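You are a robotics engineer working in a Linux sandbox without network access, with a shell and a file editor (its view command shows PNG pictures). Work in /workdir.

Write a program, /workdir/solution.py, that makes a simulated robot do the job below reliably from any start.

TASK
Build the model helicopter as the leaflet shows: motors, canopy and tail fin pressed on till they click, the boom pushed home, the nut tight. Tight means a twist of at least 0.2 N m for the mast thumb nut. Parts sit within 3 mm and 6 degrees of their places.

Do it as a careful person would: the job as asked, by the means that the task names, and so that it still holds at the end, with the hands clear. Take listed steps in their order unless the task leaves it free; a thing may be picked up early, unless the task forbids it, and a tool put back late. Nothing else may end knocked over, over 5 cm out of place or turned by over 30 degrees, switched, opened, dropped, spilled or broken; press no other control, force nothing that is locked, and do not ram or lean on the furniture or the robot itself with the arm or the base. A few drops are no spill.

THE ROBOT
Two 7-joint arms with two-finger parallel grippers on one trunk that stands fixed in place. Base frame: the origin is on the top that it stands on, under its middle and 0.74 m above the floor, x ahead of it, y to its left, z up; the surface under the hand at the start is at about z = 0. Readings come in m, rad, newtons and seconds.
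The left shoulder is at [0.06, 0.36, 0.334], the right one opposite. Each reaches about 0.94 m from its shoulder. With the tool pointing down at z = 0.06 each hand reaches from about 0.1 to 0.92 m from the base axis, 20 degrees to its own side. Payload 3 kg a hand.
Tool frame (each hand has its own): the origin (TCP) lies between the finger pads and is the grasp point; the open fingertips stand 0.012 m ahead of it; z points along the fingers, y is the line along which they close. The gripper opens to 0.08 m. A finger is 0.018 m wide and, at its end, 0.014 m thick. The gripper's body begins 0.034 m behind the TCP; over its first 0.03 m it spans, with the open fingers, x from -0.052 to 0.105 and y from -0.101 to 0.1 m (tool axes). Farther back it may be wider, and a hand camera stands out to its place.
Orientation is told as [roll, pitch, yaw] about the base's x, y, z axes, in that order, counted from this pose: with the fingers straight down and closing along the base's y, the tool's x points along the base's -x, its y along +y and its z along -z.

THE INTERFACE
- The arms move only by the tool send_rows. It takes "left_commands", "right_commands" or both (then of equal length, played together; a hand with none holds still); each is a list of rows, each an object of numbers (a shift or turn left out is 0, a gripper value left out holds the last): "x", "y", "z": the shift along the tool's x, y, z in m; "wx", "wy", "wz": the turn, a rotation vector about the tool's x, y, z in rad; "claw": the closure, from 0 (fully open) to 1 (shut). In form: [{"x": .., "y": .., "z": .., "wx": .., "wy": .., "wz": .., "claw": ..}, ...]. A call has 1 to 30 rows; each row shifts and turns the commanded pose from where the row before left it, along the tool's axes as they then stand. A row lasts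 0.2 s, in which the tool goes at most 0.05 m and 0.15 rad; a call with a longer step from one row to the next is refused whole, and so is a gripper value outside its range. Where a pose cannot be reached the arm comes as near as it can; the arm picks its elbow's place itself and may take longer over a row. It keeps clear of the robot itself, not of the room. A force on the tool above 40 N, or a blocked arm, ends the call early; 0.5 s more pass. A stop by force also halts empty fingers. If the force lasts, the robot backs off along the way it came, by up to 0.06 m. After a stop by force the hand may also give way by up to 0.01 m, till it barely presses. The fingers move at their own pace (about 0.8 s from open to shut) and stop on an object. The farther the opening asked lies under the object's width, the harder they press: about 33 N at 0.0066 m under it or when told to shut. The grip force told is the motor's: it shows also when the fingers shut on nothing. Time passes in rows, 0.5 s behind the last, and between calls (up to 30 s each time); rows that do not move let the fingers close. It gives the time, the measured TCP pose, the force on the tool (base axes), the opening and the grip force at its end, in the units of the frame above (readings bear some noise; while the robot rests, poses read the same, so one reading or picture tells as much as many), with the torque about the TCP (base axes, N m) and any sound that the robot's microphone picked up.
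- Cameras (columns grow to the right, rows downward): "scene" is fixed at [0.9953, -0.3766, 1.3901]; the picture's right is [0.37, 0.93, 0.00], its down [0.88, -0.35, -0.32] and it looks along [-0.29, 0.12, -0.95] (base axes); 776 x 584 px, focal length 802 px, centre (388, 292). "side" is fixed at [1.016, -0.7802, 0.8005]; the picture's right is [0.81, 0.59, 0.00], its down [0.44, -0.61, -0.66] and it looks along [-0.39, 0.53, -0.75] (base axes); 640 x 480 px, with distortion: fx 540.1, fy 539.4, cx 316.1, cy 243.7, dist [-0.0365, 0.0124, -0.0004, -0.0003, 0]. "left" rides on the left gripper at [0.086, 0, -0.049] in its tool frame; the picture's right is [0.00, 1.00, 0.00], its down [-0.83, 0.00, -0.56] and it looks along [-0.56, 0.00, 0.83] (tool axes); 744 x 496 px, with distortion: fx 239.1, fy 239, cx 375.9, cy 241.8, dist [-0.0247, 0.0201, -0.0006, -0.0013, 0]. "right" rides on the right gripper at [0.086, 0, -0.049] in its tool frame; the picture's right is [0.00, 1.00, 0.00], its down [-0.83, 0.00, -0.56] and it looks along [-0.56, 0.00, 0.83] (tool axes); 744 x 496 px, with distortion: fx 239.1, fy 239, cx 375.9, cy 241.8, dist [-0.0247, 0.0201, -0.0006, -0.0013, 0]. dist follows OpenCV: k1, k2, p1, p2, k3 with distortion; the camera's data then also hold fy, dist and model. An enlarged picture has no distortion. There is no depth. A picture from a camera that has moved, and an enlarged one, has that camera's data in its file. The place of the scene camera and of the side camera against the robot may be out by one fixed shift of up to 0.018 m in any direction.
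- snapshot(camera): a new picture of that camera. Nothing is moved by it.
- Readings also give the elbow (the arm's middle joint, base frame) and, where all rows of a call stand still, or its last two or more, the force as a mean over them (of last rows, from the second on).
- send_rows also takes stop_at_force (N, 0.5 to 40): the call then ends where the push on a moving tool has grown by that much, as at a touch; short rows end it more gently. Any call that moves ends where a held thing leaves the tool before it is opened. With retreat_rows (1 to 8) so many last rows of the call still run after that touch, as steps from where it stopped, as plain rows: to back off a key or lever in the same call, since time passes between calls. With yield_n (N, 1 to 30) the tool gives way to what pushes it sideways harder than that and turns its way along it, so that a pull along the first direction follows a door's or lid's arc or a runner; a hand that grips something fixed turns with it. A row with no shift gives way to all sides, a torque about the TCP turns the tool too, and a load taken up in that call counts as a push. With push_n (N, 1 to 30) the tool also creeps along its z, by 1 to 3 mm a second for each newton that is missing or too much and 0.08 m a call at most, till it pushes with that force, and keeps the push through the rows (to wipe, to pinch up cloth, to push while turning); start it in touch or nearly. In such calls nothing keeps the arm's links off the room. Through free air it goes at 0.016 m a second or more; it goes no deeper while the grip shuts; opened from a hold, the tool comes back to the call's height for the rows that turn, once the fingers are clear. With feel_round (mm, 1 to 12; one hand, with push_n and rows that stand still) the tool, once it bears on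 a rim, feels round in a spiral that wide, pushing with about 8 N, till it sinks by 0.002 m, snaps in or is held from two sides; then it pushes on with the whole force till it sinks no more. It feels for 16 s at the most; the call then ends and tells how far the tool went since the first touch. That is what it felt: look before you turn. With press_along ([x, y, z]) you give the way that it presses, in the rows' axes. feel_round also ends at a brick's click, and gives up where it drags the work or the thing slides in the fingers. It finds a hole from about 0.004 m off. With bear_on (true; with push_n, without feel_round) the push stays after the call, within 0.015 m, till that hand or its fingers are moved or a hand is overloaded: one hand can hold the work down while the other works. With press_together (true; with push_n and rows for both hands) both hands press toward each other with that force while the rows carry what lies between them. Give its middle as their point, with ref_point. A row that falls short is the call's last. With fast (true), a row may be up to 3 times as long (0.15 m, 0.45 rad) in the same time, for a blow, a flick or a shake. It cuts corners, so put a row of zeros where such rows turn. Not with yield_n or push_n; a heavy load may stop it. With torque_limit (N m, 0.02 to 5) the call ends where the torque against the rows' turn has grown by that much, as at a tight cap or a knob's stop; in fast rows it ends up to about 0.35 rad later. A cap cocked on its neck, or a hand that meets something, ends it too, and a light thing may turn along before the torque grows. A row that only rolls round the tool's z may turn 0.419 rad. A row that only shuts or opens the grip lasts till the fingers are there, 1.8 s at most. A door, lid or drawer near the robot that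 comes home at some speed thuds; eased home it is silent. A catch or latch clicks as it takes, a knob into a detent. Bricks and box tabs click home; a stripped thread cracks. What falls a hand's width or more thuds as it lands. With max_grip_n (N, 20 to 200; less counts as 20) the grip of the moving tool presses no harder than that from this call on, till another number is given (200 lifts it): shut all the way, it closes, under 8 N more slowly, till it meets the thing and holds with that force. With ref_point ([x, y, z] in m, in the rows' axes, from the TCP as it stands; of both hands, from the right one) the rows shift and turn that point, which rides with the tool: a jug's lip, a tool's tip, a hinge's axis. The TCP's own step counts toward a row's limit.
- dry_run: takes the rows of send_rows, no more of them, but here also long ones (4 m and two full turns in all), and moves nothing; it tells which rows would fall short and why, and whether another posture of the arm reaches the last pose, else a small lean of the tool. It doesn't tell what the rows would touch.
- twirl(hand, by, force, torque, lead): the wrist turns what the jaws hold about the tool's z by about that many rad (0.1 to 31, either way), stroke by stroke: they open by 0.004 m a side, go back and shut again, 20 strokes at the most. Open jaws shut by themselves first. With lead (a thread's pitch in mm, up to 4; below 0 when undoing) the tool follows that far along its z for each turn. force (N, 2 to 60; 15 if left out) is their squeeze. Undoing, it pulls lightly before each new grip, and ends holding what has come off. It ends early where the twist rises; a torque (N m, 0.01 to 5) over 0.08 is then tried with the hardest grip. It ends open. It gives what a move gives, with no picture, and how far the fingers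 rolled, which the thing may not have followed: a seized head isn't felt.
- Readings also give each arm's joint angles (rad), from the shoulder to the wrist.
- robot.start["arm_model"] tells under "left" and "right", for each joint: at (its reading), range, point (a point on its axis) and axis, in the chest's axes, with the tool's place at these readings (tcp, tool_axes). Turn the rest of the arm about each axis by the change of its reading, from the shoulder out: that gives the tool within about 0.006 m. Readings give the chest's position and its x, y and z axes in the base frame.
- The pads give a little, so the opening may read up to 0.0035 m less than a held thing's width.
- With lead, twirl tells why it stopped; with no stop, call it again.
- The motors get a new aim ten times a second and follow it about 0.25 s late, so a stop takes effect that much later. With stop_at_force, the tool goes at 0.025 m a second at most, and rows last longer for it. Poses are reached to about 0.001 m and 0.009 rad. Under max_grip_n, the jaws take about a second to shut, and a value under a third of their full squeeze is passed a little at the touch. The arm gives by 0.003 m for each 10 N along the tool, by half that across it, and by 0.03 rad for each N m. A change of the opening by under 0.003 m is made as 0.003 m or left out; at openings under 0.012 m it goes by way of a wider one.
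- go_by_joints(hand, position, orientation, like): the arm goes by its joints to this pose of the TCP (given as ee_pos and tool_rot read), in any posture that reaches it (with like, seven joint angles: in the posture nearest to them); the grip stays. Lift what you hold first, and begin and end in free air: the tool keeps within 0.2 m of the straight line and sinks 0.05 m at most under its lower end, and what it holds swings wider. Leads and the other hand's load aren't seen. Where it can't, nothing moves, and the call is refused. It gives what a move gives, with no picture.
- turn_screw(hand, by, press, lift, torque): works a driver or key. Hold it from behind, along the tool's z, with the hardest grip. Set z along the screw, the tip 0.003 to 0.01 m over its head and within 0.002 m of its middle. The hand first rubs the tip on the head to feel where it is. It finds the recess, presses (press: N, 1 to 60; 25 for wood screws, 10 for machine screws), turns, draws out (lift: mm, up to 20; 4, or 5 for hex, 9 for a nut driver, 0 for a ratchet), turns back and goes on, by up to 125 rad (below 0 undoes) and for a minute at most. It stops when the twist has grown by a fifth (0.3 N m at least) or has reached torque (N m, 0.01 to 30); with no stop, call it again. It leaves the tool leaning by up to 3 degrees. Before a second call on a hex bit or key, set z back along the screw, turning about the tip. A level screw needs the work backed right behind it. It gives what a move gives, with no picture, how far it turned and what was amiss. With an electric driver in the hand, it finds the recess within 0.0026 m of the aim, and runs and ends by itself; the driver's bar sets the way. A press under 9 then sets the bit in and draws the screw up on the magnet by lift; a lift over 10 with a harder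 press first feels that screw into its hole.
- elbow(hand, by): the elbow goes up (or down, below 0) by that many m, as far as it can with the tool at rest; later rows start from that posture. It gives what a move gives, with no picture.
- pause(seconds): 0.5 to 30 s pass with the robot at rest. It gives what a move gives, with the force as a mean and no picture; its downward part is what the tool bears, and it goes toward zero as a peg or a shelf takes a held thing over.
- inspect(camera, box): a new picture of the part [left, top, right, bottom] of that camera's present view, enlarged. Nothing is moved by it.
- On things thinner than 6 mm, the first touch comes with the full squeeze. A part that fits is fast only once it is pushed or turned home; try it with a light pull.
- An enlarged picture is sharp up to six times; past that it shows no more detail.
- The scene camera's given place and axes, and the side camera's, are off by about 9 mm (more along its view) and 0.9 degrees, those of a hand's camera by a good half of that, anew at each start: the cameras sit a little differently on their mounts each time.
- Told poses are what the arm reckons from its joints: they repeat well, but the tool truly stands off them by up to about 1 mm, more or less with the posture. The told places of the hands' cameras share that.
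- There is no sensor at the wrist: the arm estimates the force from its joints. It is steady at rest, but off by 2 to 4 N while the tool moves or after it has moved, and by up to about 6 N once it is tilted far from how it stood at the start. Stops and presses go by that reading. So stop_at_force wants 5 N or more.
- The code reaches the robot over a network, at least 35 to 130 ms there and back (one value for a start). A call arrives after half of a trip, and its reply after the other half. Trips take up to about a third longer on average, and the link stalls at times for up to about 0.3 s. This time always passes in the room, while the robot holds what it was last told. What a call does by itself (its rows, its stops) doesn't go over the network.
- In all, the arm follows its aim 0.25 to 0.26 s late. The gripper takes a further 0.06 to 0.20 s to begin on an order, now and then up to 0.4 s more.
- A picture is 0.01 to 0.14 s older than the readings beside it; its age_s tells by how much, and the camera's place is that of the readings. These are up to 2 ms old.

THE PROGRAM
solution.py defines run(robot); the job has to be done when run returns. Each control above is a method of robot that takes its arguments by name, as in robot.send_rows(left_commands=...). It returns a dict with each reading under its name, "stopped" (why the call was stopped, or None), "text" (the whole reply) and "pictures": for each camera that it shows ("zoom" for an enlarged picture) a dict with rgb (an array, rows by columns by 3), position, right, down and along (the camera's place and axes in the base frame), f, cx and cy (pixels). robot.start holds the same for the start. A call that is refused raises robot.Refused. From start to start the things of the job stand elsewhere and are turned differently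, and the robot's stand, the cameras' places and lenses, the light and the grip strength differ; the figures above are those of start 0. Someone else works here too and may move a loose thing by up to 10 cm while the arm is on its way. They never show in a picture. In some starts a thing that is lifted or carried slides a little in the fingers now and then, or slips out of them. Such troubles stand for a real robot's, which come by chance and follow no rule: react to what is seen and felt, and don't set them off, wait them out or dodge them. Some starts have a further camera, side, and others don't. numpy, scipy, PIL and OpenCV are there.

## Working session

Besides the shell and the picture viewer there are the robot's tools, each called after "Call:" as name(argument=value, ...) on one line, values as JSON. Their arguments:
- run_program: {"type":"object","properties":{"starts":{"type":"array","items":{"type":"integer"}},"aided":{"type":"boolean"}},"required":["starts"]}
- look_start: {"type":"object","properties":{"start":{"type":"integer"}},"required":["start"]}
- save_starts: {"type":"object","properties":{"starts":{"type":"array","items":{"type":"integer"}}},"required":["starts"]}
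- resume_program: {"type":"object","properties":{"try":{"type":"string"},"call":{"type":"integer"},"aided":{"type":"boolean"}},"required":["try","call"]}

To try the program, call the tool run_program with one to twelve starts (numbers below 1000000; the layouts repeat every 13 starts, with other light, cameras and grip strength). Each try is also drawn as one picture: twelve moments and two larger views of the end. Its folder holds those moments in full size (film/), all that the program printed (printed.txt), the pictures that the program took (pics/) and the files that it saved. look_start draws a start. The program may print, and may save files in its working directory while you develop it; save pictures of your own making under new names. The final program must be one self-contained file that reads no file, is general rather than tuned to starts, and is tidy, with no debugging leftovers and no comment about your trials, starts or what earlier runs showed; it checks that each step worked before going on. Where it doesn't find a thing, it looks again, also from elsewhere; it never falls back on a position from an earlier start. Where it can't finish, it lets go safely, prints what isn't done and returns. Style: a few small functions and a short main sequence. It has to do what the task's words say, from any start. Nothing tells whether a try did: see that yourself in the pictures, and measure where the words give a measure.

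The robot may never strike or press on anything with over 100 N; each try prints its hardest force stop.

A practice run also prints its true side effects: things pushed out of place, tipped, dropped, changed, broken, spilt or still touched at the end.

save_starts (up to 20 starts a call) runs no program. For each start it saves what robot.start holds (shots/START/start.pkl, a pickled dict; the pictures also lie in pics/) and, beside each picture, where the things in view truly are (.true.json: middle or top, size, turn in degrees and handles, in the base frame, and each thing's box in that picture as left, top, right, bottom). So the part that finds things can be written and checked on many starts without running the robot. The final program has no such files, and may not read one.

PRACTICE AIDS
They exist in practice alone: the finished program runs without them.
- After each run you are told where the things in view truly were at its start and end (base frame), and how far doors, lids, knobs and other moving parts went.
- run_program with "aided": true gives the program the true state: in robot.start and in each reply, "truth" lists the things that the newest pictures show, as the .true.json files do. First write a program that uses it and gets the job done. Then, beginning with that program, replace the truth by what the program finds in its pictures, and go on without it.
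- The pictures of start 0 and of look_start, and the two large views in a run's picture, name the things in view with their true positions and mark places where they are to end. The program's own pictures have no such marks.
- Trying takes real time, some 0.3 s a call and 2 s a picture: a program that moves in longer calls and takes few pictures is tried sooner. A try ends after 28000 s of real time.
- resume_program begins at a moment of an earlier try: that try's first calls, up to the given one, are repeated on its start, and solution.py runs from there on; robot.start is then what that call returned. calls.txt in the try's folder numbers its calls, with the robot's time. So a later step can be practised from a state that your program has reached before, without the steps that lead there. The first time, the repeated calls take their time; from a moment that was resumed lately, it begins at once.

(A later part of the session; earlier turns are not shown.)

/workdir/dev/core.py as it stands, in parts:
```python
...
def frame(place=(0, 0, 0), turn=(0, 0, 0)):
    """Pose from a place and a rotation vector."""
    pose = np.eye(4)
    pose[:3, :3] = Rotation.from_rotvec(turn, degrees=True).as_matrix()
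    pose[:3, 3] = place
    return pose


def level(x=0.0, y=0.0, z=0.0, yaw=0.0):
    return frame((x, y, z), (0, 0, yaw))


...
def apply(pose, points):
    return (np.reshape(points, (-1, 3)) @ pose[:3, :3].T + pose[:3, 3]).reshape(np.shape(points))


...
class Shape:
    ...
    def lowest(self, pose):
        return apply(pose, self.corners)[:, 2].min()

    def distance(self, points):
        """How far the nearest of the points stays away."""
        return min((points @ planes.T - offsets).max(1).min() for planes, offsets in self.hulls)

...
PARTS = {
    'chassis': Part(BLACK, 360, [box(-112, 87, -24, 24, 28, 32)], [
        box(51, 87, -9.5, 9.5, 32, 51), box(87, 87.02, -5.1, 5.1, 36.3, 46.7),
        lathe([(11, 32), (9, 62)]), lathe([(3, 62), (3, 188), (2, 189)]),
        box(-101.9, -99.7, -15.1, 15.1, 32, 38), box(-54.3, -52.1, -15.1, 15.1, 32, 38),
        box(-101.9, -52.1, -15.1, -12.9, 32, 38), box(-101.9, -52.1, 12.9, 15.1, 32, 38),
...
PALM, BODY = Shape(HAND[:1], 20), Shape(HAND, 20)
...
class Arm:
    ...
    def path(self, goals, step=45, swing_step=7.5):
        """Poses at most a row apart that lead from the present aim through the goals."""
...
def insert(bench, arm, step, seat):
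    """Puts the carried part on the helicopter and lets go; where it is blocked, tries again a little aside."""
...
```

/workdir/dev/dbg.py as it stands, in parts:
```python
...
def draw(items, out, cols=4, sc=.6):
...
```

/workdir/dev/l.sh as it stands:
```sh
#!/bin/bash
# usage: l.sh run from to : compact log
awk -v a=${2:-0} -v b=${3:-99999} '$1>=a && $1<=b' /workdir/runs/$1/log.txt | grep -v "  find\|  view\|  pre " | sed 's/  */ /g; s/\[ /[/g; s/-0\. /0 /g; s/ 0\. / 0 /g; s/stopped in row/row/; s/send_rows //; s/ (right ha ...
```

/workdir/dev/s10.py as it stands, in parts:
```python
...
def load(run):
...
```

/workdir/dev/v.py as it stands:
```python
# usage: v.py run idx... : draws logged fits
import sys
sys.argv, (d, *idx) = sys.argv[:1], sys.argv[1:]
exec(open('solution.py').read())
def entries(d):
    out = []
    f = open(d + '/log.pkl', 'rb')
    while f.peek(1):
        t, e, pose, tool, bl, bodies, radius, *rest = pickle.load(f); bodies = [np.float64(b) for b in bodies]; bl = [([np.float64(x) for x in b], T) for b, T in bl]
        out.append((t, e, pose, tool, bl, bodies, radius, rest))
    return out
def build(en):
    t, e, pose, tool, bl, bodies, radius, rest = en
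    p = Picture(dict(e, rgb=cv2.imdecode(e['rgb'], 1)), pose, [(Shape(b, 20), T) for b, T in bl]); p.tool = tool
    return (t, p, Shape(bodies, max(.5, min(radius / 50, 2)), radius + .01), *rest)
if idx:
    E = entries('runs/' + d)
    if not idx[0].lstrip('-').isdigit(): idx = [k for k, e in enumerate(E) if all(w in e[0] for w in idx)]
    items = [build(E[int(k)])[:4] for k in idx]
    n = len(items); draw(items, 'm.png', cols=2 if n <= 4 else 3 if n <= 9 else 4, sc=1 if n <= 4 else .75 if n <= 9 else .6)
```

Call:
run_program(starts=[500,501,502,503,504,505], aided=true)

```text
start 500: the program ran to its end; ended at 1087 s after 824 calls; force stops 0; side effects: none; picture: runs/029_start500/film.png
truly, at the start (base frame, m): helicopter chassis middle [0.51, -0.261, 0.104], turned 90.0 degrees; flight battery middle [0.43, -0.415, 0.019], turned 94.0 degrees; white main gear middle [0.455, 0.152, 0.016], turned 90.0 degrees; grey main gear middle [0.558, 0.152, 0.016], turned 90.0 degrees; swash plate middle [0.65, -0.21, 0.016], turned 90.0 degrees; mast sleeve middle [0.65, -0.15, 0.022], turned 90.0 degrees; black rotor middle [0.54, -0.608, 0.017], turned -180.0 degrees; yellow rotor middle [0.54, -0.548, 0.017], turned -180.0 degrees; balance bar middle [0.52, -0.492, 0.016], turned 90.0 degrees; tail boom middle [0.655, 0.075, 0.03], turned 90.0 degrees; red motor middle [0.65, -0.33, 0.026], turned 90.0 degrees; blue motor middle [0.65, -0.275, 0.033], turned 90.0 degrees; helicopter canopy middle [0.64, -0.418, 0.031], turned 90.0 degrees; mast thumb nut middle [0.65, -0.095, 0.019], turned 90.0 degrees; tail fin middle [0.575, 0.061, 0.03], turned 90.0 degrees; helicopter leaflet middle [0.261, -0.275, 0.133], turned 89.0 degrees
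truly, at the end (base frame, m): helicopter chassis middle [0.497, -0.261, 0.104], turned 88.0 degrees; flight battery middle [0.494, -0.327, 0.051], turned 88.0 degrees; white main gear middle [0.455, 0.152, 0.016], turned 90.0 degrees; grey main gear middle [0.541, 0.235, 0.007], turned 119.0 degrees; swash plate middle [0.65, -0.21, 0.016], turned 90.0 degrees; mast sleeve middle [0.65, -0.15, 0.022], turned 90.0 degrees; black rotor middle [0.54, -0.608, 0.017], turned -180.0 degrees; yellow rotor middle [0.54, -0.548, 0.017], turned -180.0 degrees; balance bar middle [0.52, -0.492, 0.016], turned 90.0 degrees; tail boom middle [0.502, -0.099, 0.053], turned 88.0 degrees; red motor middle [0.65, -0.33, 0.026], turned 90.0 degrees; blue motor middle [0.65, -0.275, 0.033], turned 90.0 degrees; helicopter canopy middle [0.494, -0.343, 0.063], turned 88.0 degrees; mast thumb nut middle [0.65, -0.095, 0.019], turned 90.0 degrees; tail fin middle [0.505, -0.008, 0.074], turned 88.0 degrees; helicopter leaflet middle [0.261, -0.275, 0.133], turned 89.0 degrees
 370  472s END-TRIAL ok 0 0 ([0.505, -0.01, 0.075], 89.0, 1, [0.054, 0.096]) ([0.505, -0.263, 0.104], 89.0, 0,
 546  725s END-TRIAL ok 1 1 ([0.508, -0.011, 0.075], 89.0, 1, [0.054, 0.096]) ([0.502, -0.264, 0.104], 89.0, 0
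 699  928s END-TRIAL ok 2 2 ([0.507, -0.009, 0.075], 89.0, 1, [0.054, 0.096]) ([0.499, -0.262, 0.104], 88.0, 0
 822 1081s END-TRIAL ok 3 3 ([0.505, -0.008, 0.074], 88.0, 1, [0.052, 0.095]) ([0.497, -0.261, 0.104], 88.0, 0
 824 1087s END real 2475 s cpu 165 s mem 610

start 501: the program ran to its end; ended at 777 s after 543 calls; force stops 0; side effects: none; picture: runs/029_start501/film.png
truly, at the start (base frame, m): helicopter chassis middle [0.508, -0.273, 0.104], turned 90.0 degrees; flight battery middle [0.428, -0.427, 0.019], turned 94.0 degrees; white main gear middle [0.451, 0.14, 0.016], turned 90.0 degrees; grey main gear middle [0.554, 0.14, 0.016], turned 90.0 degrees; swash plate middle [0.648, -0.221, 0.016], turned 90.0 degrees; mast sleeve middle [0.647, -0.161, 0.022], turned 90.0 degrees; black rotor middle [0.539, -0.62, 0.017], turned -180.0 degrees; yellow rotor middle [0.539, -0.56, 0.017], turned -180.0 degrees; balance bar middle [0.519, -0.504, 0.016], turned 90.0 degrees; tail boom middle [0.652, 0.064, 0.03], turned 90.0 degrees; red motor middle [0.648, -0.341, 0.026], turned 90.0 degrees; blue motor middle [0.648, -0.286, 0.033], turned 90.0 degrees; helicopter canopy middle [0.638, -0.429, 0.031], turned 90.0 degrees; mast thumb nut middle [0.647, -0.106, 0.019], turned 90.0 degrees; tail fin middle [0.572, 0.05, 0.03], turned 90.0 degrees; helicopter project board middle [0.538, -0.232, 0.011], turned 90.0 degrees
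truly, at the end (base frame, m): helicopter chassis middle [0.505, -0.285, 0.104], turned 89.0 degrees; flight battery middle [0.505, -0.351, 0.051], turned 89.0 degrees; white main gear middle [0.451, 0.14, 0.016], turned 90.0 degrees; grey main gear middle [0.554, 0.14, 0.016], turned 90.0 degrees; swash plate middle [0.648, -0.222, 0.016], turned 90.0 degrees; mast sleeve middle [0.648, -0.162, 0.022], turned 90.0 degrees; black rotor middle [0.539, -0.62, 0.017], turned -180.0 degrees; yellow rotor middle [0.539, -0.56, 0.017], turned -180.0 degrees; balance bar middle [0.519, -0.504, 0.016], turned 90.0 degrees; tail boom middle [0.508, -0.124, 0.053], turned 88.0 degrees; red motor middle [0.648, -0.342, 0.026], turned 90.0 degrees; blue motor middle [0.648, -0.287, 0.033], turned 90.0 degrees; helicopter canopy middle [0.504, -0.367, 0.063], turned 90.0 degrees; mast thumb nut middle [0.647, -0.107, 0.019], turned 90.0 degrees; tail fin middle [0.526, -0.069, 0.058], turned 2.0 degrees
 340  451s TROUBLE the fingers missed the fin
 358  472s TROUBLE the fin is not where it was
 389  520s TROUBLE no hand can get at the fin
 419  571s TROUBLE no hand can get at the fin
 449  620s TROUBLE no hand can get at the fin
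 479  669s TROUBLE no hand can get at the fin
 509  720s TROUBLE no hand can get at the fin
 539  770s TROUBLE no hand can get at the fin
 539  770s TROUBLE no hand can get at the fin
 539  770s END-TRIAL failed 0 1 no hand can get at the fin
 543  777s END real 1712 s cpu 213 s mem 626

start 502: the program ran to its end; ended at 1172 s after 930 calls; force stops 0; side effects: none; picture: runs/029_start502/film.png
truly, at the start (base frame, m): helicopter chassis middle [0.575, -0.031, 0.104], turned 90.0 degrees; flight battery middle [0.495, -0.185, 0.019], turned 94.0 degrees; white main gear middle [0.521, 0.382, 0.016], turned 90.0 degrees; grey main gear middle [0.624, 0.381, 0.016], turned 90.0 degrees; swash plate middle [0.715, 0.019, 0.016], turned 90.0 degrees; mast sleeve middle [0.715, 0.079, 0.022], turned 90.0 degrees; black rotor middle [0.605, -0.379, 0.017], turned 180.0 degrees; yellow rotor middle [0.605, -0.319, 0.017], turned 180.0 degrees; balance bar middle [0.585, -0.262, 0.016], turned 90.0 degrees; tail boom middle [0.721, 0.304, 0.03], turned 90.0 degrees; red motor middle [0.715, -0.101, 0.026], turned 90.0 degrees; blue motor middle [0.715, -0.046, 0.033], turned 90.0 degrees; helicopter canopy middle [0.705, -0.189, 0.031], turned 90.0 degrees; mast thumb nut middle [0.715, 0.134, 0.019], turned 90.0 degrees; tail fin middle [0.641, 0.291, 0.03], turned 90.0 degrees; helicopter project board middle [0.605, 0.009, 0.011], turned 90.0 degrees
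truly, at the end (base frame, m): helicopter chassis middle [0.577, -0.037, 0.104], turned 89.0 degrees; flight battery middle [0.576, -0.104, 0.051], turned 89.0 degrees; white main gear middle [0.534, 0.384, 0.016], turned 89.0 degrees; grey main gear middle [0.637, 0.383, 0.016], turned 89.0 degrees; swash plate middle [0.723, 0.019, 0.016], turned 89.0 degrees; mast sleeve middle [0.724, 0.079, 0.022], turned 89.0 degrees; black rotor middle [0.606, -0.377, 0.017], turned 179.0 degrees; yellow rotor middle [0.607, -0.317, 0.017], turned 179.0 degrees; balance bar middle [0.588, -0.261, 0.016], turned 89.0 degrees; tail boom middle [0.581, 0.124, 0.053], turned 89.0 degrees; red motor middle [0.721, -0.101, 0.026], turned 89.0 degrees; blue motor middle [0.722, -0.046, 0.033], turned 89.0 degrees; helicopter canopy middle [0.575, -0.119, 0.063], turned 89.0 degrees; mast thumb nut middle [0.725, 0.134, 0.019], turned 89.0 degrees; tail fin middle [0.646, 0.34, 0.014], turned -100.0 degrees; cologne carton middle [0.59, -0.695, 0.012], turned 176.0 degrees
 364  442s END-TRIAL ok 0 2 ([0.573, 0.215, 0.075], 92.0, 1, [0.054, 0.096]) ([0.572, -0.037, 0.104], 90.0, 0,
 465  563s END-TRIAL ok 1 3 ([0.574, 0.214, 0.075], 91.0, 1, [0.054, 0.096]) ([0.572, -0.039, 0.104], 89.0, 0,
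 517  632s TROUBLE the left arm did not get where it should (stopped in row 8 (left hand): the force on the to
 536  655s TROUBLE the fin is not where it was
 674  829s END-TRIAL ok 2 0 ([0.582, 0.216, 0.075], 90.0, 1, [0.054, 0.096]) ([0.577, -0.037, 0.104], 89.0, 0,
 722  891s TROUBLE no hand can get at the fin
 741  914s TROUBLE no hand can get at the fin
 772  959s TROUBLE no hand can get at the fin
 803 1000s TROUBLE no hand can get at the fin
 834 1042s TROUBLE no hand can get at the fin
 865 1084s TROUBLE no hand can get at the fin
 896 1126s TROUBLE no hand can get at the fin
 927 1168s TROUBLE no hand can get at the fin
 927 1168s TROUBLE no hand can get at the fin
 927 1168s END-TRIAL failed 3 1 no hand can get at the fin
 930 1172s END real 2715 s cpu 329 s mem 622

start 503: the program ran to its end; ended at 908 s after 683 calls; force stops 0; side effects: none; picture: runs/029_start503/film.png
truly, at the start (base frame, m): helicopter chassis middle [0.516, -0.257, 0.104], turned 89.0 degrees; flight battery middle [0.434, -0.41, 0.019], turned 93.0 degrees; white main gear middle [0.465, 0.157, 0.016], turned 89.0 degrees; grey main gear middle [0.568, 0.156, 0.016], turned 89.0 degrees; swash plate middle [0.656, -0.207, 0.016], turned 89.0 degrees; mast sleeve middle [0.657, -0.147, 0.022], turned 89.0 degrees; black rotor middle [0.542, -0.604, 0.017], turned 179.0 degrees; yellow rotor middle [0.542, -0.544, 0.017], turned 179.0 degrees; balance bar middle [0.523, -0.488, 0.016], turned 89.0 degrees; tail boom middle [0.664, 0.077, 0.03], turned 89.0 degrees; red motor middle [0.655, -0.327, 0.026], turned 89.0 degrees; blue motor middle [0.655, -0.272, 0.033], turned 89.0 degrees; helicopter canopy middle [0.644, -0.415, 0.031], turned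 89.0 degrees; mast thumb nut middle [0.658, -0.092, 0.019], turned 89.0 degrees; tail fin middle [0.584, 0.064, 0.03], turned 89.0 degrees; helicopter project board middle [0.546, -0.216, 0.011], turned 89.0 degrees
truly, at the end (base frame, m): helicopter chassis middle [0.513, -0.257, 0.104], turned 90.0 degrees; flight battery middle [0.513, -0.322, 0.051], turned 89.0 degrees; white main gear middle [0.465, 0.156, 0.016], turned 89.0 degrees; grey main gear middle [0.568, 0.155, 0.016], turned 89.0 degrees; swash plate middle [0.656, -0.208, 0.016], turned 89.0 degrees; mast sleeve middle [0.657, -0.148, 0.022], turned 89.0 degrees; black rotor middle [0.542, -0.604, 0.017], turned 179.0 degrees; yellow rotor middle [0.542, -0.544, 0.017], turned 179.0 degrees; balance bar middle [0.523, -0.488, 0.016], turned 89.0 degrees; tail boom middle [0.515, -0.096, 0.054], turned 90.0 degrees; red motor middle [0.655, -0.328, 0.026], turned 89.0 degrees; blue motor middle [0.655, -0.273, 0.033], turned 89.0 degrees; helicopter canopy middle [0.513, -0.339, 0.063], turned 89.0 degrees; mast thumb nut middle [0.658, -0.093, 0.019], turned 89.0 degrees; tail fin middle [0.572, 0.053, 0.014], turned 73.0 degrees; helicopter leaflet middle [0.238, -0.28, 0.133], turned 85.0 degrees
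  43   72s TROUBLE the battery slipped in the fingers
 349  451s END-TRIAL ok 0 3 ([0.515, -0.004, 0.075], 91.0, 1, [0.054, 0.096]) ([0.513, -0.257, 0.104], 90.0, 0
 409  531s TROUBLE the left arm did not get where it should (out of reach)
 438  566s TROUBLE the left arm did not get where it should (out of reach)
 478  620s TROUBLE the left arm did not get where it should (out of reach)
 518  677s TROUBLE the left arm did not get where it should (out of reach)
 558  734s TROUBLE the left arm did not get where it should (out of reach)
 598  791s TROUBLE the left arm did not get where it should (out of reach)
 639  847s TROUBLE the left arm did not get where it should (out of reach)
 679  901s TROUBLE the left arm did not get where it should (out of reach)
 679  901s TROUBLE the left arm did not get where it should (out of reach)
 679  901s END-TRIAL failed 1 0 the left arm did not get where it should (out of reach)
 683  908s END real 2019 s cpu 249 s mem 611

start 504: the program ran to its end; ended at 665 s after 460 calls; force stops 0; side effects: none; picture: runs/029_start504/film.png
truly, at the start (base frame, m): helicopter chassis middle [0.51, -0.261, 0.104], turned 90.0 degrees; flight battery middle [0.43, -0.415, 0.019], turned 94.0 degrees; white main gear middle [0.455, 0.152, 0.016], turned 90.0 degrees; grey main gear middle [0.558, 0.152, 0.016], turned 90.0 degrees; swash plate middle [0.65, -0.21, 0.016], turned 90.0 degrees; mast sleeve middle [0.65, -0.15, 0.022], turned 90.0 degrees; black rotor middle [0.54, -0.608, 0.017], turned -180.0 degrees; yellow rotor middle [0.54, -0.548, 0.017], turned -180.0 degrees; balance bar middle [0.52, -0.492, 0.016], turned 90.0 degrees; tail boom middle [0.655, 0.075, 0.03], turned 90.0 degrees; red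 motor middle [0.65, -0.33, 0.026], turned 90.0 degrees; blue motor middle [0.65, -0.275, 0.033], turned 90.0 degrees; helicopter canopy middle [0.64, -0.418, 0.031], turned 90.0 degrees; mast thumb nut middle [0.65, -0.095, 0.019], turned 90.0 degrees; tail fin middle [0.575, 0.061, 0.03], turned 90.0 degrees; helicopter leaflet middle [0.239, -0.271, 0.133], turned 96.0 degrees
truly, at the end (base frame, m): helicopter chassis middle [0.508, -0.266, 0.104], turned 90.0 degrees; flight battery middle [0.507, -0.332, 0.051], turned 90.0 degrees; white main gear middle [0.454, 0.152, 0.016], turned 90.0 degrees; grey main gear middle [0.557, 0.152, 0.016], turned 90.0 degrees; swash plate middle [0.65, -0.21, 0.016], turned 90.0 degrees; mast sleeve middle [0.65, -0.15, 0.022], turned 90.0 degrees; black rotor middle [0.54, -0.608, 0.017], turned -180.0 degrees; yellow rotor middle [0.54, -0.548, 0.017], turned -180.0 degrees; balance bar middle [0.52, -0.492, 0.016], turned 90.0 degrees; tail boom middle [0.508, -0.105, 0.054], turned 91.0 degrees; red motor middle [0.65, -0.33, 0.026], turned 90.0 degrees; blue motor middle [0.65, -0.275, 0.033], turned 90.0 degrees; helicopter canopy middle [0.507, -0.348, 0.063], turned 90.0 degrees; mast thumb nut middle [0.65, -0.095, 0.019], turned 90.0 degrees; tail fin middle [0.547, 0.04, 0.014], turned 51.0 degrees
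 249  349s TROUBLE no hand can get at the fin
 268  372s TROUBLE no hand can get at the fin
 299  423s TROUBLE no hand can get at the fin
 330  470s TROUBLE no hand can get at the fin
 362  519s TROUBLE no hand can get at the fin
 393  568s TROUBLE no hand can get at the fin
 426  614s TROUBLE no hand can get at the fin
 457  659s TROUBLE no hand can get at the fin
 457  659s TROUBLE no hand can get at the fin
 457  659s END-TRIAL failed 0 0 no hand can get at the fin
 460  664s END real 1363 s cpu 206 s mem 614

start 505: the program ran to its end; ended at 1196 s after 878 calls; force stops 1, the hardest at 40 N; side effects: none; picture: runs/029_start505/film.png
truly, at the start (base frame, m): helicopter chassis middle [0.526, -0.276, 0.104], turned 90.0 degrees; flight battery middle [0.445, -0.429, 0.019], turned 94.0 degrees; white main gear middle [0.474, 0.138, 0.016], turned 90.0 degrees; grey main gear middle [0.577, 0.137, 0.016], turned 90.0 degrees; swash plate middle [0.666, -0.226, 0.016], turned 90.0 degrees; mast sleeve middle [0.667, -0.166, 0.022], turned 90.0 degrees; black rotor middle [0.553, -0.623, 0.017], turned 180.0 degrees; yellow rotor middle [0.554, -0.563, 0.017], turned 180.0 degrees; balance bar middle [0.534, -0.507, 0.016], turned 90.0 degrees; tail boom middle [0.674, 0.059, 0.03], turned 90.0 degrees; red motor middle [0.665, -0.346, 0.026], turned 90.0 degrees; blue motor middle [0.666, -0.291, 0.033], turned 90.0 degrees; helicopter canopy middle [0.655, -0.434, 0.031], turned 90.0 degrees; mast thumb nut middle [0.667, -0.111, 0.019], turned 90.0 degrees; tail fin middle [0.593, 0.046, 0.03], turned 90.0 degrees; helicopter leaflet middle [0.228, -0.293, 0.133], turned 92.0 degrees
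truly, at the end (base frame, m): helicopter chassis middle [0.515, -0.279, 0.104], turned 89.0 degrees; flight battery middle [0.513, -0.345, 0.051], turned 89.0 degrees; white main gear middle [0.474, 0.137, 0.016], turned 90.0 degrees; grey main gear middle [0.577, 0.136, 0.016], turned 90.0 degrees; swash plate middle [0.666, -0.226, 0.016], turned 90.0 degrees; mast sleeve middle [0.667, -0.166, 0.022], turned 90.0 degrees; black rotor middle [0.553, -0.623, 0.017], turned 180.0 degrees; yellow rotor middle [0.554, -0.563, 0.017], turned 180.0 degrees; balance bar middle [0.534, -0.507, 0.016], turned 90.0 degrees; tail boom middle [0.518, -0.117, 0.053], turned 89.0 degrees; red motor middle [0.665, -0.346, 0.026], turned 90.0 degrees; blue motor middle [0.666, -0.291, 0.033], turned 90.0 degrees; helicopter canopy middle [0.513, -0.361, 0.063], turned 89.0 degrees; mast thumb nut middle [0.667, -0.111, 0.019], turned 90.0 degrees; tail fin middle [0.52, -0.026, 0.074], turned 89.0 degrees; helicopter leaflet middle [0.228, -0.293, 0.133], turned 92.0 degrees
  40   66s TROUBLE the battery slipped in the fingers
 393  531s END-TRIAL ok 0 1 ([0.526, -0.027, 0.075], 91.0, 1, [0.054, 0.096]) ([0.521, -0.279, 0.104], 89.0, 0
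 542  738s END-TRIAL ok 1 2 ([0.527, -0.026, 0.075], 89.0, 1, [0.054, 0.096]) ([0.518, -0.279, 0.104], 89.0, 0
 651  881s END-TRIAL ok 2 3 ([0.525, -0.026, 0.075], 89.0, 1, [0.054, 0.096]) ([0.517, -0.279, 0.104], 89.0, 0
 705  959s TROUBLE no hand can get at the fin
 876 1191s END-TRIAL ok 3 0 ([0.52, -0.026, 0.074], 89.0, 1, [0.052, 0.095]) ([0.515, -0.279, 0.104], 89.0, 0,
 878 1196s END real 2850 s cpu 181 s mem 610
```

```bash
cd /workdir; dev/l.sh 029_start500 195 372 175 | grep -v "relax\|bear"; echo; dev/l.sh 029_start501 270 362 175 | grep -v "relax\|bear"
```

```text
 215 267s fit 26 model:seen_in_place boom sh 0.80 d [-2.41 -4.72 0.18 0 0. -0.41] at [507.49 -197.47 49.7 ]
 216 267s fit 27 seen_in_place:<genexpr> boom sh 0.91 d [0.24 -0.19 0 -0.18 0.28 0.77] at [507.69 -197.23 46.39]
 216 267s TRUTH ([0.507, -0.102, 0.054], 90.0, 1, [0.043, 0.064]) ([0.507, -0.263, 0.104], 90.0, 0, [0.009, 0.198])
 220 275s fit 28 part:glance boom sh 0.78 d [0.71 -0.43 0 0 0 2.91] at [575.68 54.91 8.96]
 221 275s grip fin left head 94 lean 0
 221 275s TRIAL 0 side+
 224 280s fit 29 part:approach boom sh 0.70 d [-1.12 -0.67 0.1 0 0 -4.05] at [574.56 54.24 23.56]
 232 288s held fin 12.9 of 14.0 41.8
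 265 315s fallen 0.71 [582.6 102.57 11.85] tilt 102
 265 315s SOUGHT fin [581.37 102.78 14.35] tilt 90.0 low 9.0 TRUTH ([0.581, 0.103, 0.014], 54.0, 90, [0.004, 0.024])
 265 315s ===== fin real 814
 268 341s fit 30 part:glance fin sh 0.55 d [0.01 -0.04 0 0. 0 0.8 ] at [594.64 85.48 16.02]
 269 341s plan ('left head 144 lean 28', 'left head 239 lean 63')
 272 346s fit 31 part:approach fin sh 0.75 d [-0.66 0.2 0.02 0 0 -0.22] at [586.33 91.31 24.54]
 279 353s held fin 12.9 of 16.5 41.7
 282 359s grip canopy right head 90 lean 42
 285 364s fit 32 model:approach fin sh 0.81 d [-1.08 -0.88 0.3 0 0. -0.61] at [506.79 -327.05 63.99]
 289 369s held canopy 47.0 of 48.7 42.0
 298 376s fit 33 model:insert fin sh 0.75 d [-2.17 0.93 -0.68 0 0. 0.95] at [504.67 -15.43 49.32]
 299 376s fit 34 model:insert fin sh 0.59 d [0.04 -0.11 0 0 0 0. ] at [506.93 -16.39 61.43]
 301 377s fit 35 load:insert fin sh 0.60 d [-0.12 0.05 1.03 1.78 -0.96 0.84] at [511.6 -9.02 84.23]
 303 382s left {'stop_at_force': 9} [511.8 -8. 65.7] F [0.8, 2.7, 0.8] open 0.0129 ['row 9: force']
 303 382s GAP 4.4 lateral [0.05 0.02 4.43] F [0.8, 2.7, 0.8]
 315 403s fit 36 part:glance fin sh 0.78 d [0.27 -1.29 1.2 -0.08 -1.33 13.12] at [507.2 -17.69 54.63]
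 318 408s plan ('left head 179 lean 2', 'left head 91 lean 1')
 321 413s fit 37 part:approach fin sh 0.85 d [-0.22 0.05 0.35 -0.46 -0.08 0.99] at [506.61 -17.49 69.47]
 325 418s held fin 12.9 of 14.0 42.3
 328 423s grip canopy right head 91 lean 42
 331 428s fit 38 model:approach fin sh 0.81 d [-2.98 -1.07 0.52 0 0. -0.99] at [506.85 -327.25 63.83]
 339 437s held canopy 47.0 of 48.7 42.3
 347 442s fit 39 model:insert fin sh 0.83 d [-2.98 0.18 -0.8 0 0. 0.94] at [503.95 -16.22 49.2 ]
 348 442s fit 40 model:insert fin sh 0.67 d [-0.01 -0.04 0 0 0 0 ] at [506.34 -17.28 61.15]
 350 444s fit 41 load:insert fin sh 0.88 d [1.63 0.02 0.4 0 -1.42 0.25] at [505.78 -14.97 87.9 ]
 355 450s GAP 0.9 lateral [-0.24 0.09 0.86] F [-0.1, 1.5, 0.6]
 369 472s fit 42 model:seen_in_place fin sh 0.75 d [-1.99 0.21 -0.24 0 0 -0.11] at [504.35 -17.07 48.81]
 370 472s fit 43 seen_in_place:<genexpr> fin sh 0.84 d [0.42 -0.02 2.1 -0.04 0.38 1.37] at [504.37 -16.63 55. ]
 370 472s TRUTH ([0.505, -0.01, 0.075], 89.0, 1, [0.054, 0.096]) ([0.505, -0.263, 0.104], 89.0, 0, [0.009, 0.198])
 370 472s END-TRIAL ok 0 0 ([0.505, -0.01, 0.075], 89.0, 1, [0.054, 0.096]) ([0.505, -0.263, 0.104], 89.0, 0, [0.009, 0.198])
 372 474s fit 44 part:glance fin sh 0.87 d [0.92 0.51 1.89 -0.84 -0.1 2.16] at [505.27 -16.56 54.8 ]

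 272 336s fallen 0.69 [595.01 84.2 13.17] tilt 100
 272 336s SOUGHT fin [594.63 84.42 13.68] tilt 98.3 low 7.7 TRUTH ([0.596, 0.085, 0.014], -122.0, 90, [0.004, 0.024])
 272 336s ===== fin real 901
 275 363s fit 30 part:glance fin sh 0.60 d [0.96 0.41 -0.77 0.14 -1.77 -0.81] at [616.56 79.26 15.48]
 276 363s plan ('left head 148 lean 34', 'left head 252 lean 66')
 279 368s fit 31 part:approach fin sh 0.55 d [0.59 0.92 -0.11 -1.61 2.94 -1.31] at [609.2 85.13 24.57]
 287 376s held fin 13.1 of 15.9 27.4
 291 384s grip canopy right head 90 lean 42
 294 389s fit 32 model:approach fin sh 0.82 d [-0.41 0.5 0.32 0 0 -0.41] at [506.74 -343.75 63.36]
 300 397s held canopy 47.1 of 48.7 27.0
 307 402s fit 33 model:insert fin sh 0.72 d [-2.23 0.98 -0.08 0 0 1.2 ] at [503.28 -33.48 49.92]
 308 402s fit 34 model:insert fin sh 0.64 d [0.04 0.16 0 0 0 0 ] at [505.1 -32.77 61.36]
 310 403s fit 35 load:insert fin sh 0.60 d [-2.42 -0.03 -0.43 -4.36 -6.25 -18.7 ] at [509.41 -19.78 80.97]
 313 409s GAP 3.9 lateral [1.03 -0.15 3.9 ] F [0.5, -0.2, 12.1]
 326 432s fit 36 part:glance fin sh 0.28 d [-8.13 -3.27 -0.9 -6.88 5.79 -175.99] at [496.97 -36.05 52.46]
 329 438s plan ('left head 170 lean 21', 'left head 91 lean 14')
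 332 442s fit 37 part:approach fin sh 0.33 d [2.89 1.16 0.58 0.8 -2.45 -14.79] at [501.03 -35.97 67.46]
 340 451s TROUBLE the fingers missed the fin
 356 463s ===== fin real 1232
 358 472s fit 38 part:glance fin sh 0.08 d [-4.18 -12.61 0 0. 0 -1.05] at [518.29 -21.99 8.94]
 358 472s TROUBLE the fin is not where it was
```

```bash
cd /workdir; dev/l.sh 029_start502 500 545 190 | grep -v "relax\|bear"; echo;  dev/l.sh 029_start502 715 745 190 | grep -v "relax\|bear"; echo; dev/l.sh 029_start503 395 440 190| grep -v "relax\|bear"; echo; grep -n "40 N\|above" runs/029_start505/log.txt | cut -c1-250; grep -h "GAP\|load:insert fin" runs/029*/log.txt | awk '/load:insert fin/{p=1} p{print} /GAP/{p=0}' | sed 's/  */ /g' | cut -c1-130
```

```text
 508 600s fallen 0.56 [669.96 326.53 23.37] tilt 50
 508 600s SOUGHT fin [670.12 327.35 22.63] tilt 50.2 low 0.0 TRUTH ([0.674, 0.329, 0.014], 8.0, 90, [0.004, 0.024])
 508 600s ===== fin real 1621
 511 625s fit 57 part:glance fin sh 0.47 d [0.98 -1.58 -0.04 0.12 -0.31 55.23] at [677.38 313.91 5.36]
 512 625s plan ('left head 188 lean 22', 'left head 234 lean 29')
 515 629s fit 58 part:approach fin sh 0.30 d [-1.24 0.4 -0.15 1.85 0.5 19.39] at [668.89 313.28 24.05]
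 517 632s left {'stop_at_force': 10} [669. 312.4 29. ] F [0.3, -1.5, -0.1] open 0.0262 ['row 8: force']
 517 632s TROUBLE the left arm did not get where it should (row 8: the force on the tool changed by as much as was asked; the commanded pose now lies on the row's line, as far along as the t
 533 645s ===== fin real 1678
 536 655s fit 59 part:glance fin sh 0.24 d [0.44 -3.66 -0.01 0 0. -19.71] at [676.34 312.15 9.06]
 536 655s TROUBLE the fin is not where it was

 719 867s fallen 0.69 [644.7 340.62 16.06] tilt 82
 719 867s SOUGHT fin [644.46 340.88 14.35] tilt 90.0 low 9.0 TRUTH ([0.646, 0.34, 0.014], -100.0, 90, [0.004, 0.024])
 719 867s ===== fin real 2253
 722 891s fit 76 part:glance fin sh 0.65 d [0.1 -0.95 0.05 0 0 -0.63] at [666.19 342.53 16.07]
 722 891s plan None
 722 891s TROUBLE no hand can get at the fin
 738 903s ===== fin real 2289
 741 914s fit 77 part:glance fin sh 0.67 d [-0.56 0.53 -0.26 -3.74 -2.23 -1.61] at [665.54 342.52 17.73]
 741 914s plan None
 741 914s TROUBLE no hand can get at the fin

 397 498s fallen 0.73 [572.47 53.47 16.59] tilt 97
 397 498s SOUGHT fin [571.69 53.62 14.35] tilt 90.0 low 9.0 TRUTH ([0.572, 0.053, 0.014], 72.0, 90, [0.004, 0.024])
 397 498s ===== fin real 1258
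 400 522s fit 41 part:glance fin sh 0.68 d [0.25 0.01 0.02 0 0 0.41] at [589.86 41.24 16.04]
 400 522s plan None
 401 522s grip fin left head 161 lean 20
 404 526s fit 42 part:approach fin sh 0.66 d [0.05 -0.05 0.07 0 0 -0.09] at [584.7 42.98 24.13]
 409 531s TROUBLE the left arm did not get where it should (out of reach)
 425 546s ===== fin real 1337
 429 557s fit 43 part:glance fin sh 0.76 d [0.55 -0.01 -2.13 -5.19 0.79 0.95] at [590.51 41.34 15.47]
 429 557s plan None
 430 557s grip fin left head 162 lean 20
 433 561s fit 44 part:approach fin sh 0.77 d [0.03 -0.03 0.21 -0.49 0.73 -0.33] at [585.31 43.01 24.26]
 438 566s TROUBLE the left arm did not get where it should (out of reach)

304: 738 1004s     send_rows left {} [525.   90.7  28.1] F [-0.5, -0.1, 0.2] open 0.0149 ['stopped in row 1 (left hand): the force on the tool passed its limit at 40 N (the readings are from after the stop)']
 301 377s fit 35 load:insert fin sh 0.60 d [-0.12 0.05 1.03 1.78 -0.96 0.84] at [511.6 -9.02 84.23]
 303 382s GAP 4.4 lateral [0.05 0.02 4.43] F [0.8, 2.7, 0.8]
 350 444s fit 41 load:insert fin sh 0.88 d [ 1.63 0.02 0.4 0. -1.42 0.25] at [505.78 -14.97 87.9 ]
 355 450s GAP 0.9 lateral [-0.24 0.09 0.86] F [-0.1, 1.5, 0.6]
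 476 628s fit 53 load:insert fin sh 0.69 d [-1.12 0.01 1.6 1.98 -0.72 -1.09] at [510.89 -7.44 84.4 ]
 480 635s GAP 0.7 lateral [1.06 0.25 0.73] F [1.7, 5.0, 4.2]
 528 698s fit 59 load:insert fin sh 0.86 d [ 0.55 0.12 -0.02 0. 0. 0.4 ] at [507.3 -16.04 87.28]
 532 703s GAP 0.8 lateral [ 0.05 -0.03 0.78] F [-0.7, 1.9, -0.1]
 627 830s fit 69 load:insert fin sh 0.82 d [-1.47 0.52 0.38 -1.47 -0.34 -2.63] at [512.11 -10.92 85.08]
 630 835s GAP 0.6 lateral [ 0.22 -0.5 0.64] F [-0.1, 1.1, 0.9]
 681 902s fit 75 load:insert fin sh 0.91 d [0.54 0.07 0.68 0. 0.07 1.03] at [508.05 -16.35 88.38]
 684 906s GAP 0.9 lateral [ 0.06 -0.57 0.93] F [0.6, 1.4, 0.7]
 783 1036s fit 86 load:insert fin sh 0.82 d [-0.25 0.08 0.05 0.01 0.65 0.35] at [507.61 -15.35 88.05]
 786 1041s GAP 0.7 lateral [-0.41 -0.37 0.69] F [1.7, 2.3, 0.7]
 310 403s fit 35 load:insert fin sh 0.60 d [ -2.42 -0.03 -0.43 -4.36 -6.25 -18.7 ] at [509.41 -19.78 80.97]
 313 409s GAP 3.9 lateral [ 1.03 -0.15 3.9 ] F [0.5, -0.2, 12.1]
 293 359s fit 35 load:insert fin sh 0.84 d [ -0.14 -0. -0.01 -10.95 -0.11 -1.66] at [573.93 220.53 82.99]
 296 365s GAP -0.2 lateral [ 0.57 -0.42 -0.23] F [-1.3, -3.4, 0.4]
 344 418s fit 41 load:insert fin sh 0.74 d [ 0.23 0.07 -0.28 -0.01 1.8 -2.07] at [574.83 209.03 86.82]
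 351 426s GAP 0.5 lateral [-0.6 0.11 0.52] F [-0.3, 0.1, 2.8]
 448 542s fit 52 load:insert fin sh 0.87 d [-0.38 -0.22 0.56 -0.01 1.19 -2.05] at [574.31 208.12 88.46]
 451 547s GAP 0.3 lateral [-0.16 -0.11 0.33] F [-0.2, -2.7, 1.7]
 604 737s fit 65 load:insert fin sh 0.76 d [ -0.57 -0.23 -0.13 -11.41 -0.69 -1.48] at [582.09 219.68 83.07]
 607 743s GAP 0.7 lateral [ 0.16 -0.23 0.73] F [-0.2, 0.9, -0.4]
 651 795s fit 71 load:insert fin sh 0.82 d [ 0.67 -0.03 1.72 0. -2.61 -3.08] at [583.04 210.57 89.52]
 664 815s GAP 0.4 lateral [-1.93 1.85 0.37] F [0.5, -0.9, 2.7]
 332 425s fit 36 load:insert fin sh 0.91 d [ 0.62 -0.16 -0.06 -0. 1.34 0.59] at [515.97 -9.78 87.64]
 335 429s GAP 0.5 lateral [0.2 0.02 0.47] F [-0.2, 0.8, -0.6]
 327 435s fit 37 load:insert fin sh 0.75 d [-0.23 -0.64 0.5 12.09 0.28 2.75] at [530.25 -24.59 83.7 ]
 334 444s GAP 0.8 lateral [ 0.11 -0.22 0.76] F [0.5, -1.2, -1.1]
 377 506s fit 43 load:insert fin sh 0.88 d [ 0.55 0.19 0.25 0. 0.16 -1.38] at [525.09 -34.55 88.65]
 379 509s GAP 0.8 lateral [ 0.77 -0.12 0.77] F [0.4, -0.7, 0.5]
 471 635s fit 53 load:insert fin sh 0.75 d [ 0.12 -0.18 0.46 1.1 0.98 2.26] at [528.68 -28.31 85.76]
 474 641s GAP 0.1 lateral [0.15 0.01 0.09] F [0.6, -0.2, 0.9]
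 521 708s fit 59 load:insert fin sh 0.74 d [ 0.58 -0.03 1.48 -0. -2.02 0.72] at [527.45 -31.02 90.68]
 527 714s GAP 0.6 lateral [0.24 0.51 0.61] F [-1.0, 0.0, 1.7]
 633 854s fit 70 load:insert fin sh 0.72 d [ 1.11 -0.08 1.78 -0. -1.91 0.65] at [527.02 -29.59 89.58]
 637 859s GAP 1.0 lateral [ 0.71 -0.24 1.01] F [-1.3, -1.7, 1.7]
 774 1046s fit 83 load:insert fin sh 0.71 d [ -0.94 1.11 -0.4 -11.24 -1.04 0.1 ] at [529.35 -22.56 83.3 ]
 778 1052s GAP 0.4 lateral [ 0.3 -0.2 0.39] F [-0.5, -1.5, 2.5]
 826 1119s fit 89 load:insert fin sh 0.47 d [ 1.3 -0.12 1.8 0. -2.26 -3.17] at [522.97 -29.4 89.3 ]
 838 1148s GAP 0.7 lateral [-1.63 0.28 0.68] F [-0.4, -1.6, 2.5]
```

```bash
cd /workdir; dev/l.sh 029_start505 700 745 200 | grep -v "relax\|bear"; grep "find \['grey" runs/029_start500/log.txt | cut -c1-100; grep "plan\|spot\|grip fin" runs/029_start500/log.txt | tail -22 | cut -c1-100; python3 - <<'EOF'
import sys; sys.argv=['x','029_start501']
exec(open('dev/v.py').read())
items=[]
for run,idx in (('029_start501',(30,31,35,36,37)),('029_start502',(57,58,76)),('029_start503',(41,42)),('029_start504',(30,)),('029_start505',(37,))):
    E=entries('runs/'+run)
    for k in idx:
        it=list(build(E[k])[:4]); it[0]=run[-3:]+' '+it[0]; items.append(it)
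draw(items,'m.png',cols=4,sc=.6)
EOF
```

```text
 702 935s fallen 0.68 [571.94 52.67 14.72] tilt 100
 702 935s SOUGHT fin [571.1 53.64 14.35] tilt 90.0 low 9.0 TRUTH ([0.572, 0.053, 0.014], 59.0, 90, [0.004, 0.024])
 702 935s ===== fin real 2168
 705 959s fit 75 part:glance fin sh 0.62 d [0.93 -0.2 -0.06 0 0 -0.22] at [586.8 37.45 15.96]
 705 959s plan None
 705 959s TROUBLE no hand can get at the fin
 721 972s ===== fin real 2205
 724 982s fit 76 part:glance fin sh 0.62 d [2.25 1.68 -0.08 -6.95 6.57 3.84] at [588.76 38.64 12.97]
 724 982s plan None
 725 982s grip fin left head 152 lean 20
 728 986s fit 77 part:approach fin sh 0.79 d [-1.13 -0.45 2.74 -1.26 1.66 -1.88] at [582.79 40.82 26.79]
 733 992s held fin 12.7 of 14.0 28.8
 735 994s spot [528.21 95.36 16.02] 148.77353828017175
 738 1004s left {} [525. 90.7 28.1] F [-0.5, -0.1, 0.2] open 0.0149 ['row 1: the force on the tool passed its limit at 40 N (the readings are from after the stop)']
 741 1008s fit 78 part:glance fin sh 0.63 d [0.51 -0.73 0.01 0 0 -1.04] at [528.73 94.63 16.03]
 742 1008s plan ('left head 238 lean 28', 'left head 251 lean 63')
 745 1013s fit 79 part:approach fin sh 0.63 d [-0.72 -1.67 -0.01 0 0 -0.52] at [522.93 84.93 24.51]
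  26   21s   find ['grey gear'] 0.72 [558.03 152.46   8.95   0.     1.  ]
 265  315s   find ['grey gear'] 0.61 [558.03 152.46   8.95   0.     1.  ]
 415  516s   find ['grey gear'] 0.06 [550.55 213.47   8.95   0.     1.  ]
 592  770s   find ['grey gear'] 0.30 [455.53 151.01   8.96   0.     1.  ]
 748  978s   find ['grey gear'] 0.07 [549.55 210.97   8.95   0.     1.  ]
  28   54s   plan None
  38   64s   spot [ 509.51 -429.76    9.04] 48.97700969318582
  45   78s   plan ('right head 49 lean 30', 'right head 90 lean 30')
  87  122s   plan ('right head 90 lean 30', 'right head 90 lean 30')
 134  175s   plan ('left head 90 lean 0', 'left head 90 lean 1')
 221  275s   grip fin left head 94 lean 0
 269  341s   plan ('left head 144 lean 28', 'left head 239 lean 63')
 318  408s   plan ('left head 179 lean 2', 'left head 91 lean 1')
 375  479s   grip fin left head 93 lean 2
 419  541s   plan None
 420  541s   grip fin left head 41 lean 20
 433  558s   spot [569.74  -9.79  15.99] -48.932394761424085
 444  587s   plan ('left head 39 lean 28', 'left head 239 lean 63')
 496  661s   plan ('left head 185 lean 2', 'left head 90 lean 1')
 551  734s   grip fin left head 92 lean 2
 596  795s   plan ('left head 136 lean 22', 'left head 239 lean 52')
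 647  862s   plan ('left head 239 lean 1', 'left head 89 lean 1')
 704  937s   grip fin left head 92 lean 1
 716  949s   spot [509.78  80.24   8.96] 133.6071241246413
 752 1003s   plan ('left head 132 lean 0', 'left head 88 lean 1')
 792 1045s   grip fin left head 88 lean 1
```

View /workdir/m.png

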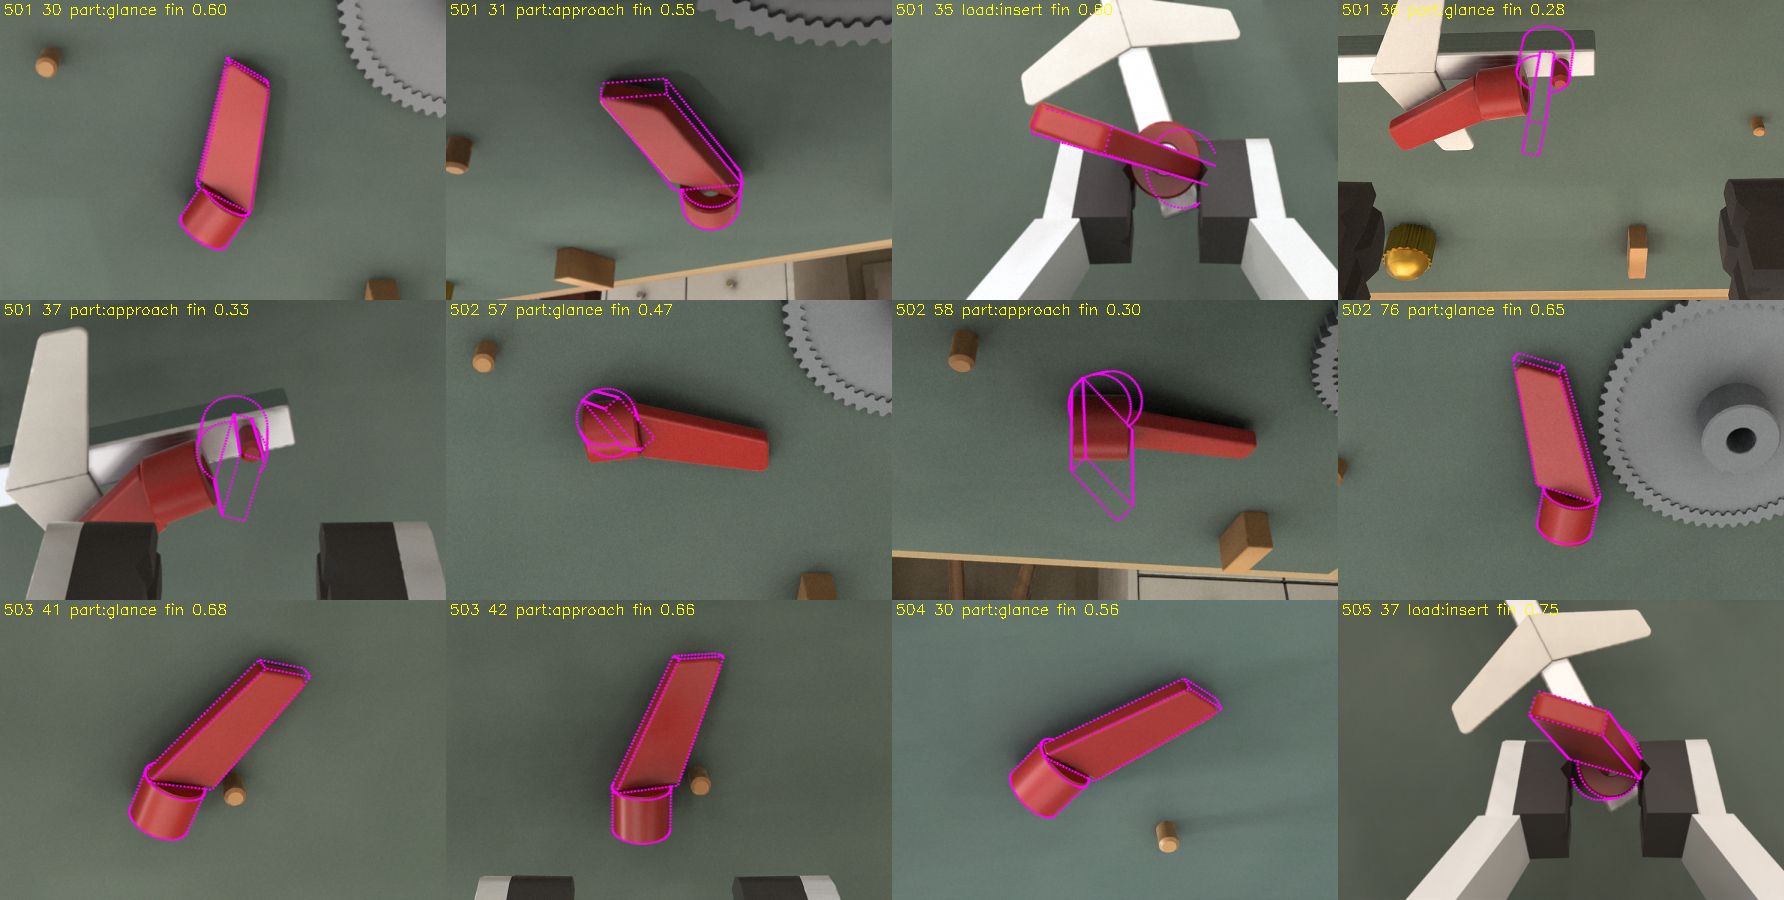

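```bash
cd /workdir; cat > /tmp/c.py <<'EOF'
import sys,pickle,numpy as np
sys.path.insert(0,'/workdir/dev'); from core import *
for run,gear in (('029_start500',(558,152)),('029_start502',(624,381))):
    J=pickle.load(open(f'/workdir/runs/{run}/joints.pkl','rb')); pts=apply(level(*gear,9),PARTS['grey gear'].points)
    print(run,[l.split()[0]+' '+' '.join(l.split()[2:5]) for l in open(f'/workdir/runs/{run}/log.txt') if 'TRIAL' in l or 'SOUGHT' in l])
    for n,side,p,r,*_ in J:
        T=frame(1000*np.array(p)); T[:3,:3]=Rotation.from_euler('xyz',r).as_matrix()*(-1,1,-1)
        d=BODY.distance(apply(inv(T),pts)); low=BODY.lowest(T)
        if side=='left' and (d<6 or low<16): print('  ',n,T[:3,3].round(),'gear %.1f low %.1f roll %.0f'%(d,low,np.degrees(np.arcsin(T[2,1]))))
EOF
python3 /tmp/c.py; grep "find \[\]" runs/029_start502/log.txt | cut -c1-90 | head -8
```

```text
029_start500 ['221 TRIAL 0 side+', '265 SOUGHT fin [581.37', '370 END-TRIAL ok 0', '375 TRIAL 1 side-', '415 SOUGHT fin [574.38', '546 END-TRIAL ok 1', '551 TRIAL 2 edge', '592 SOUGHT fin [572.02', '699 END-TRIAL ok 2', '704 TRIAL 3 blade', '748 SOUGHT fin [512.17', '822 END-TRIAL ok 3']
029_start502 ['217 TRIAL 0 edge', '260 SOUGHT fin [620.69', '364 END-TRIAL ok 0', '367 TRIAL 1 blade', '411 SOUGHT fin [579.33', '465 END-TRIAL ok 1', '468 TRIAL 2 side+', '508 SOUGHT fin [670.12', '564 SOUGHT fin [680.4', '674 END-TRIAL ok 2', '677 TRIAL 3 side-', '719 SOUGHT fin [644.46', '769 SOUGHT fin [644.53', '800 SOUGHT fin [644.24', '831 SOUGHT fin [644.31', '862 SOUGHT fin [644.38', '893 SOUGHT fin [644.27', '924 SOUGHT fin [644.78', '927 END-TRIAL failed 3']
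  27   22s   find [] 0.64 [575.28 -20.14   9.06  90.     1.  ]
 260  301s   find [] 0.64 [574.78 -23.33   9.97  90.49   1.  ]
 411  482s   find [] 0.65 [572.77 -25.84   9.21  89.92   1.  ]
 508  600s   find [] 0.64 [579.24 -24.33   8.95  88.49   1.  ]
 533  645s   find [] 0.64 [579.21 -25.33   8.95  88.72   1.  ]
 564  671s   find [] 0.65 [579.23 -24.33   8.95  88.61   1.  ]
 719  867s   find [] 0.63 [578.19 -25.7    8.9   88.93   1.  ]
 738  903s   find [] 0.63 [578.19 -25.7    8.9   88.93   1.  ]
```

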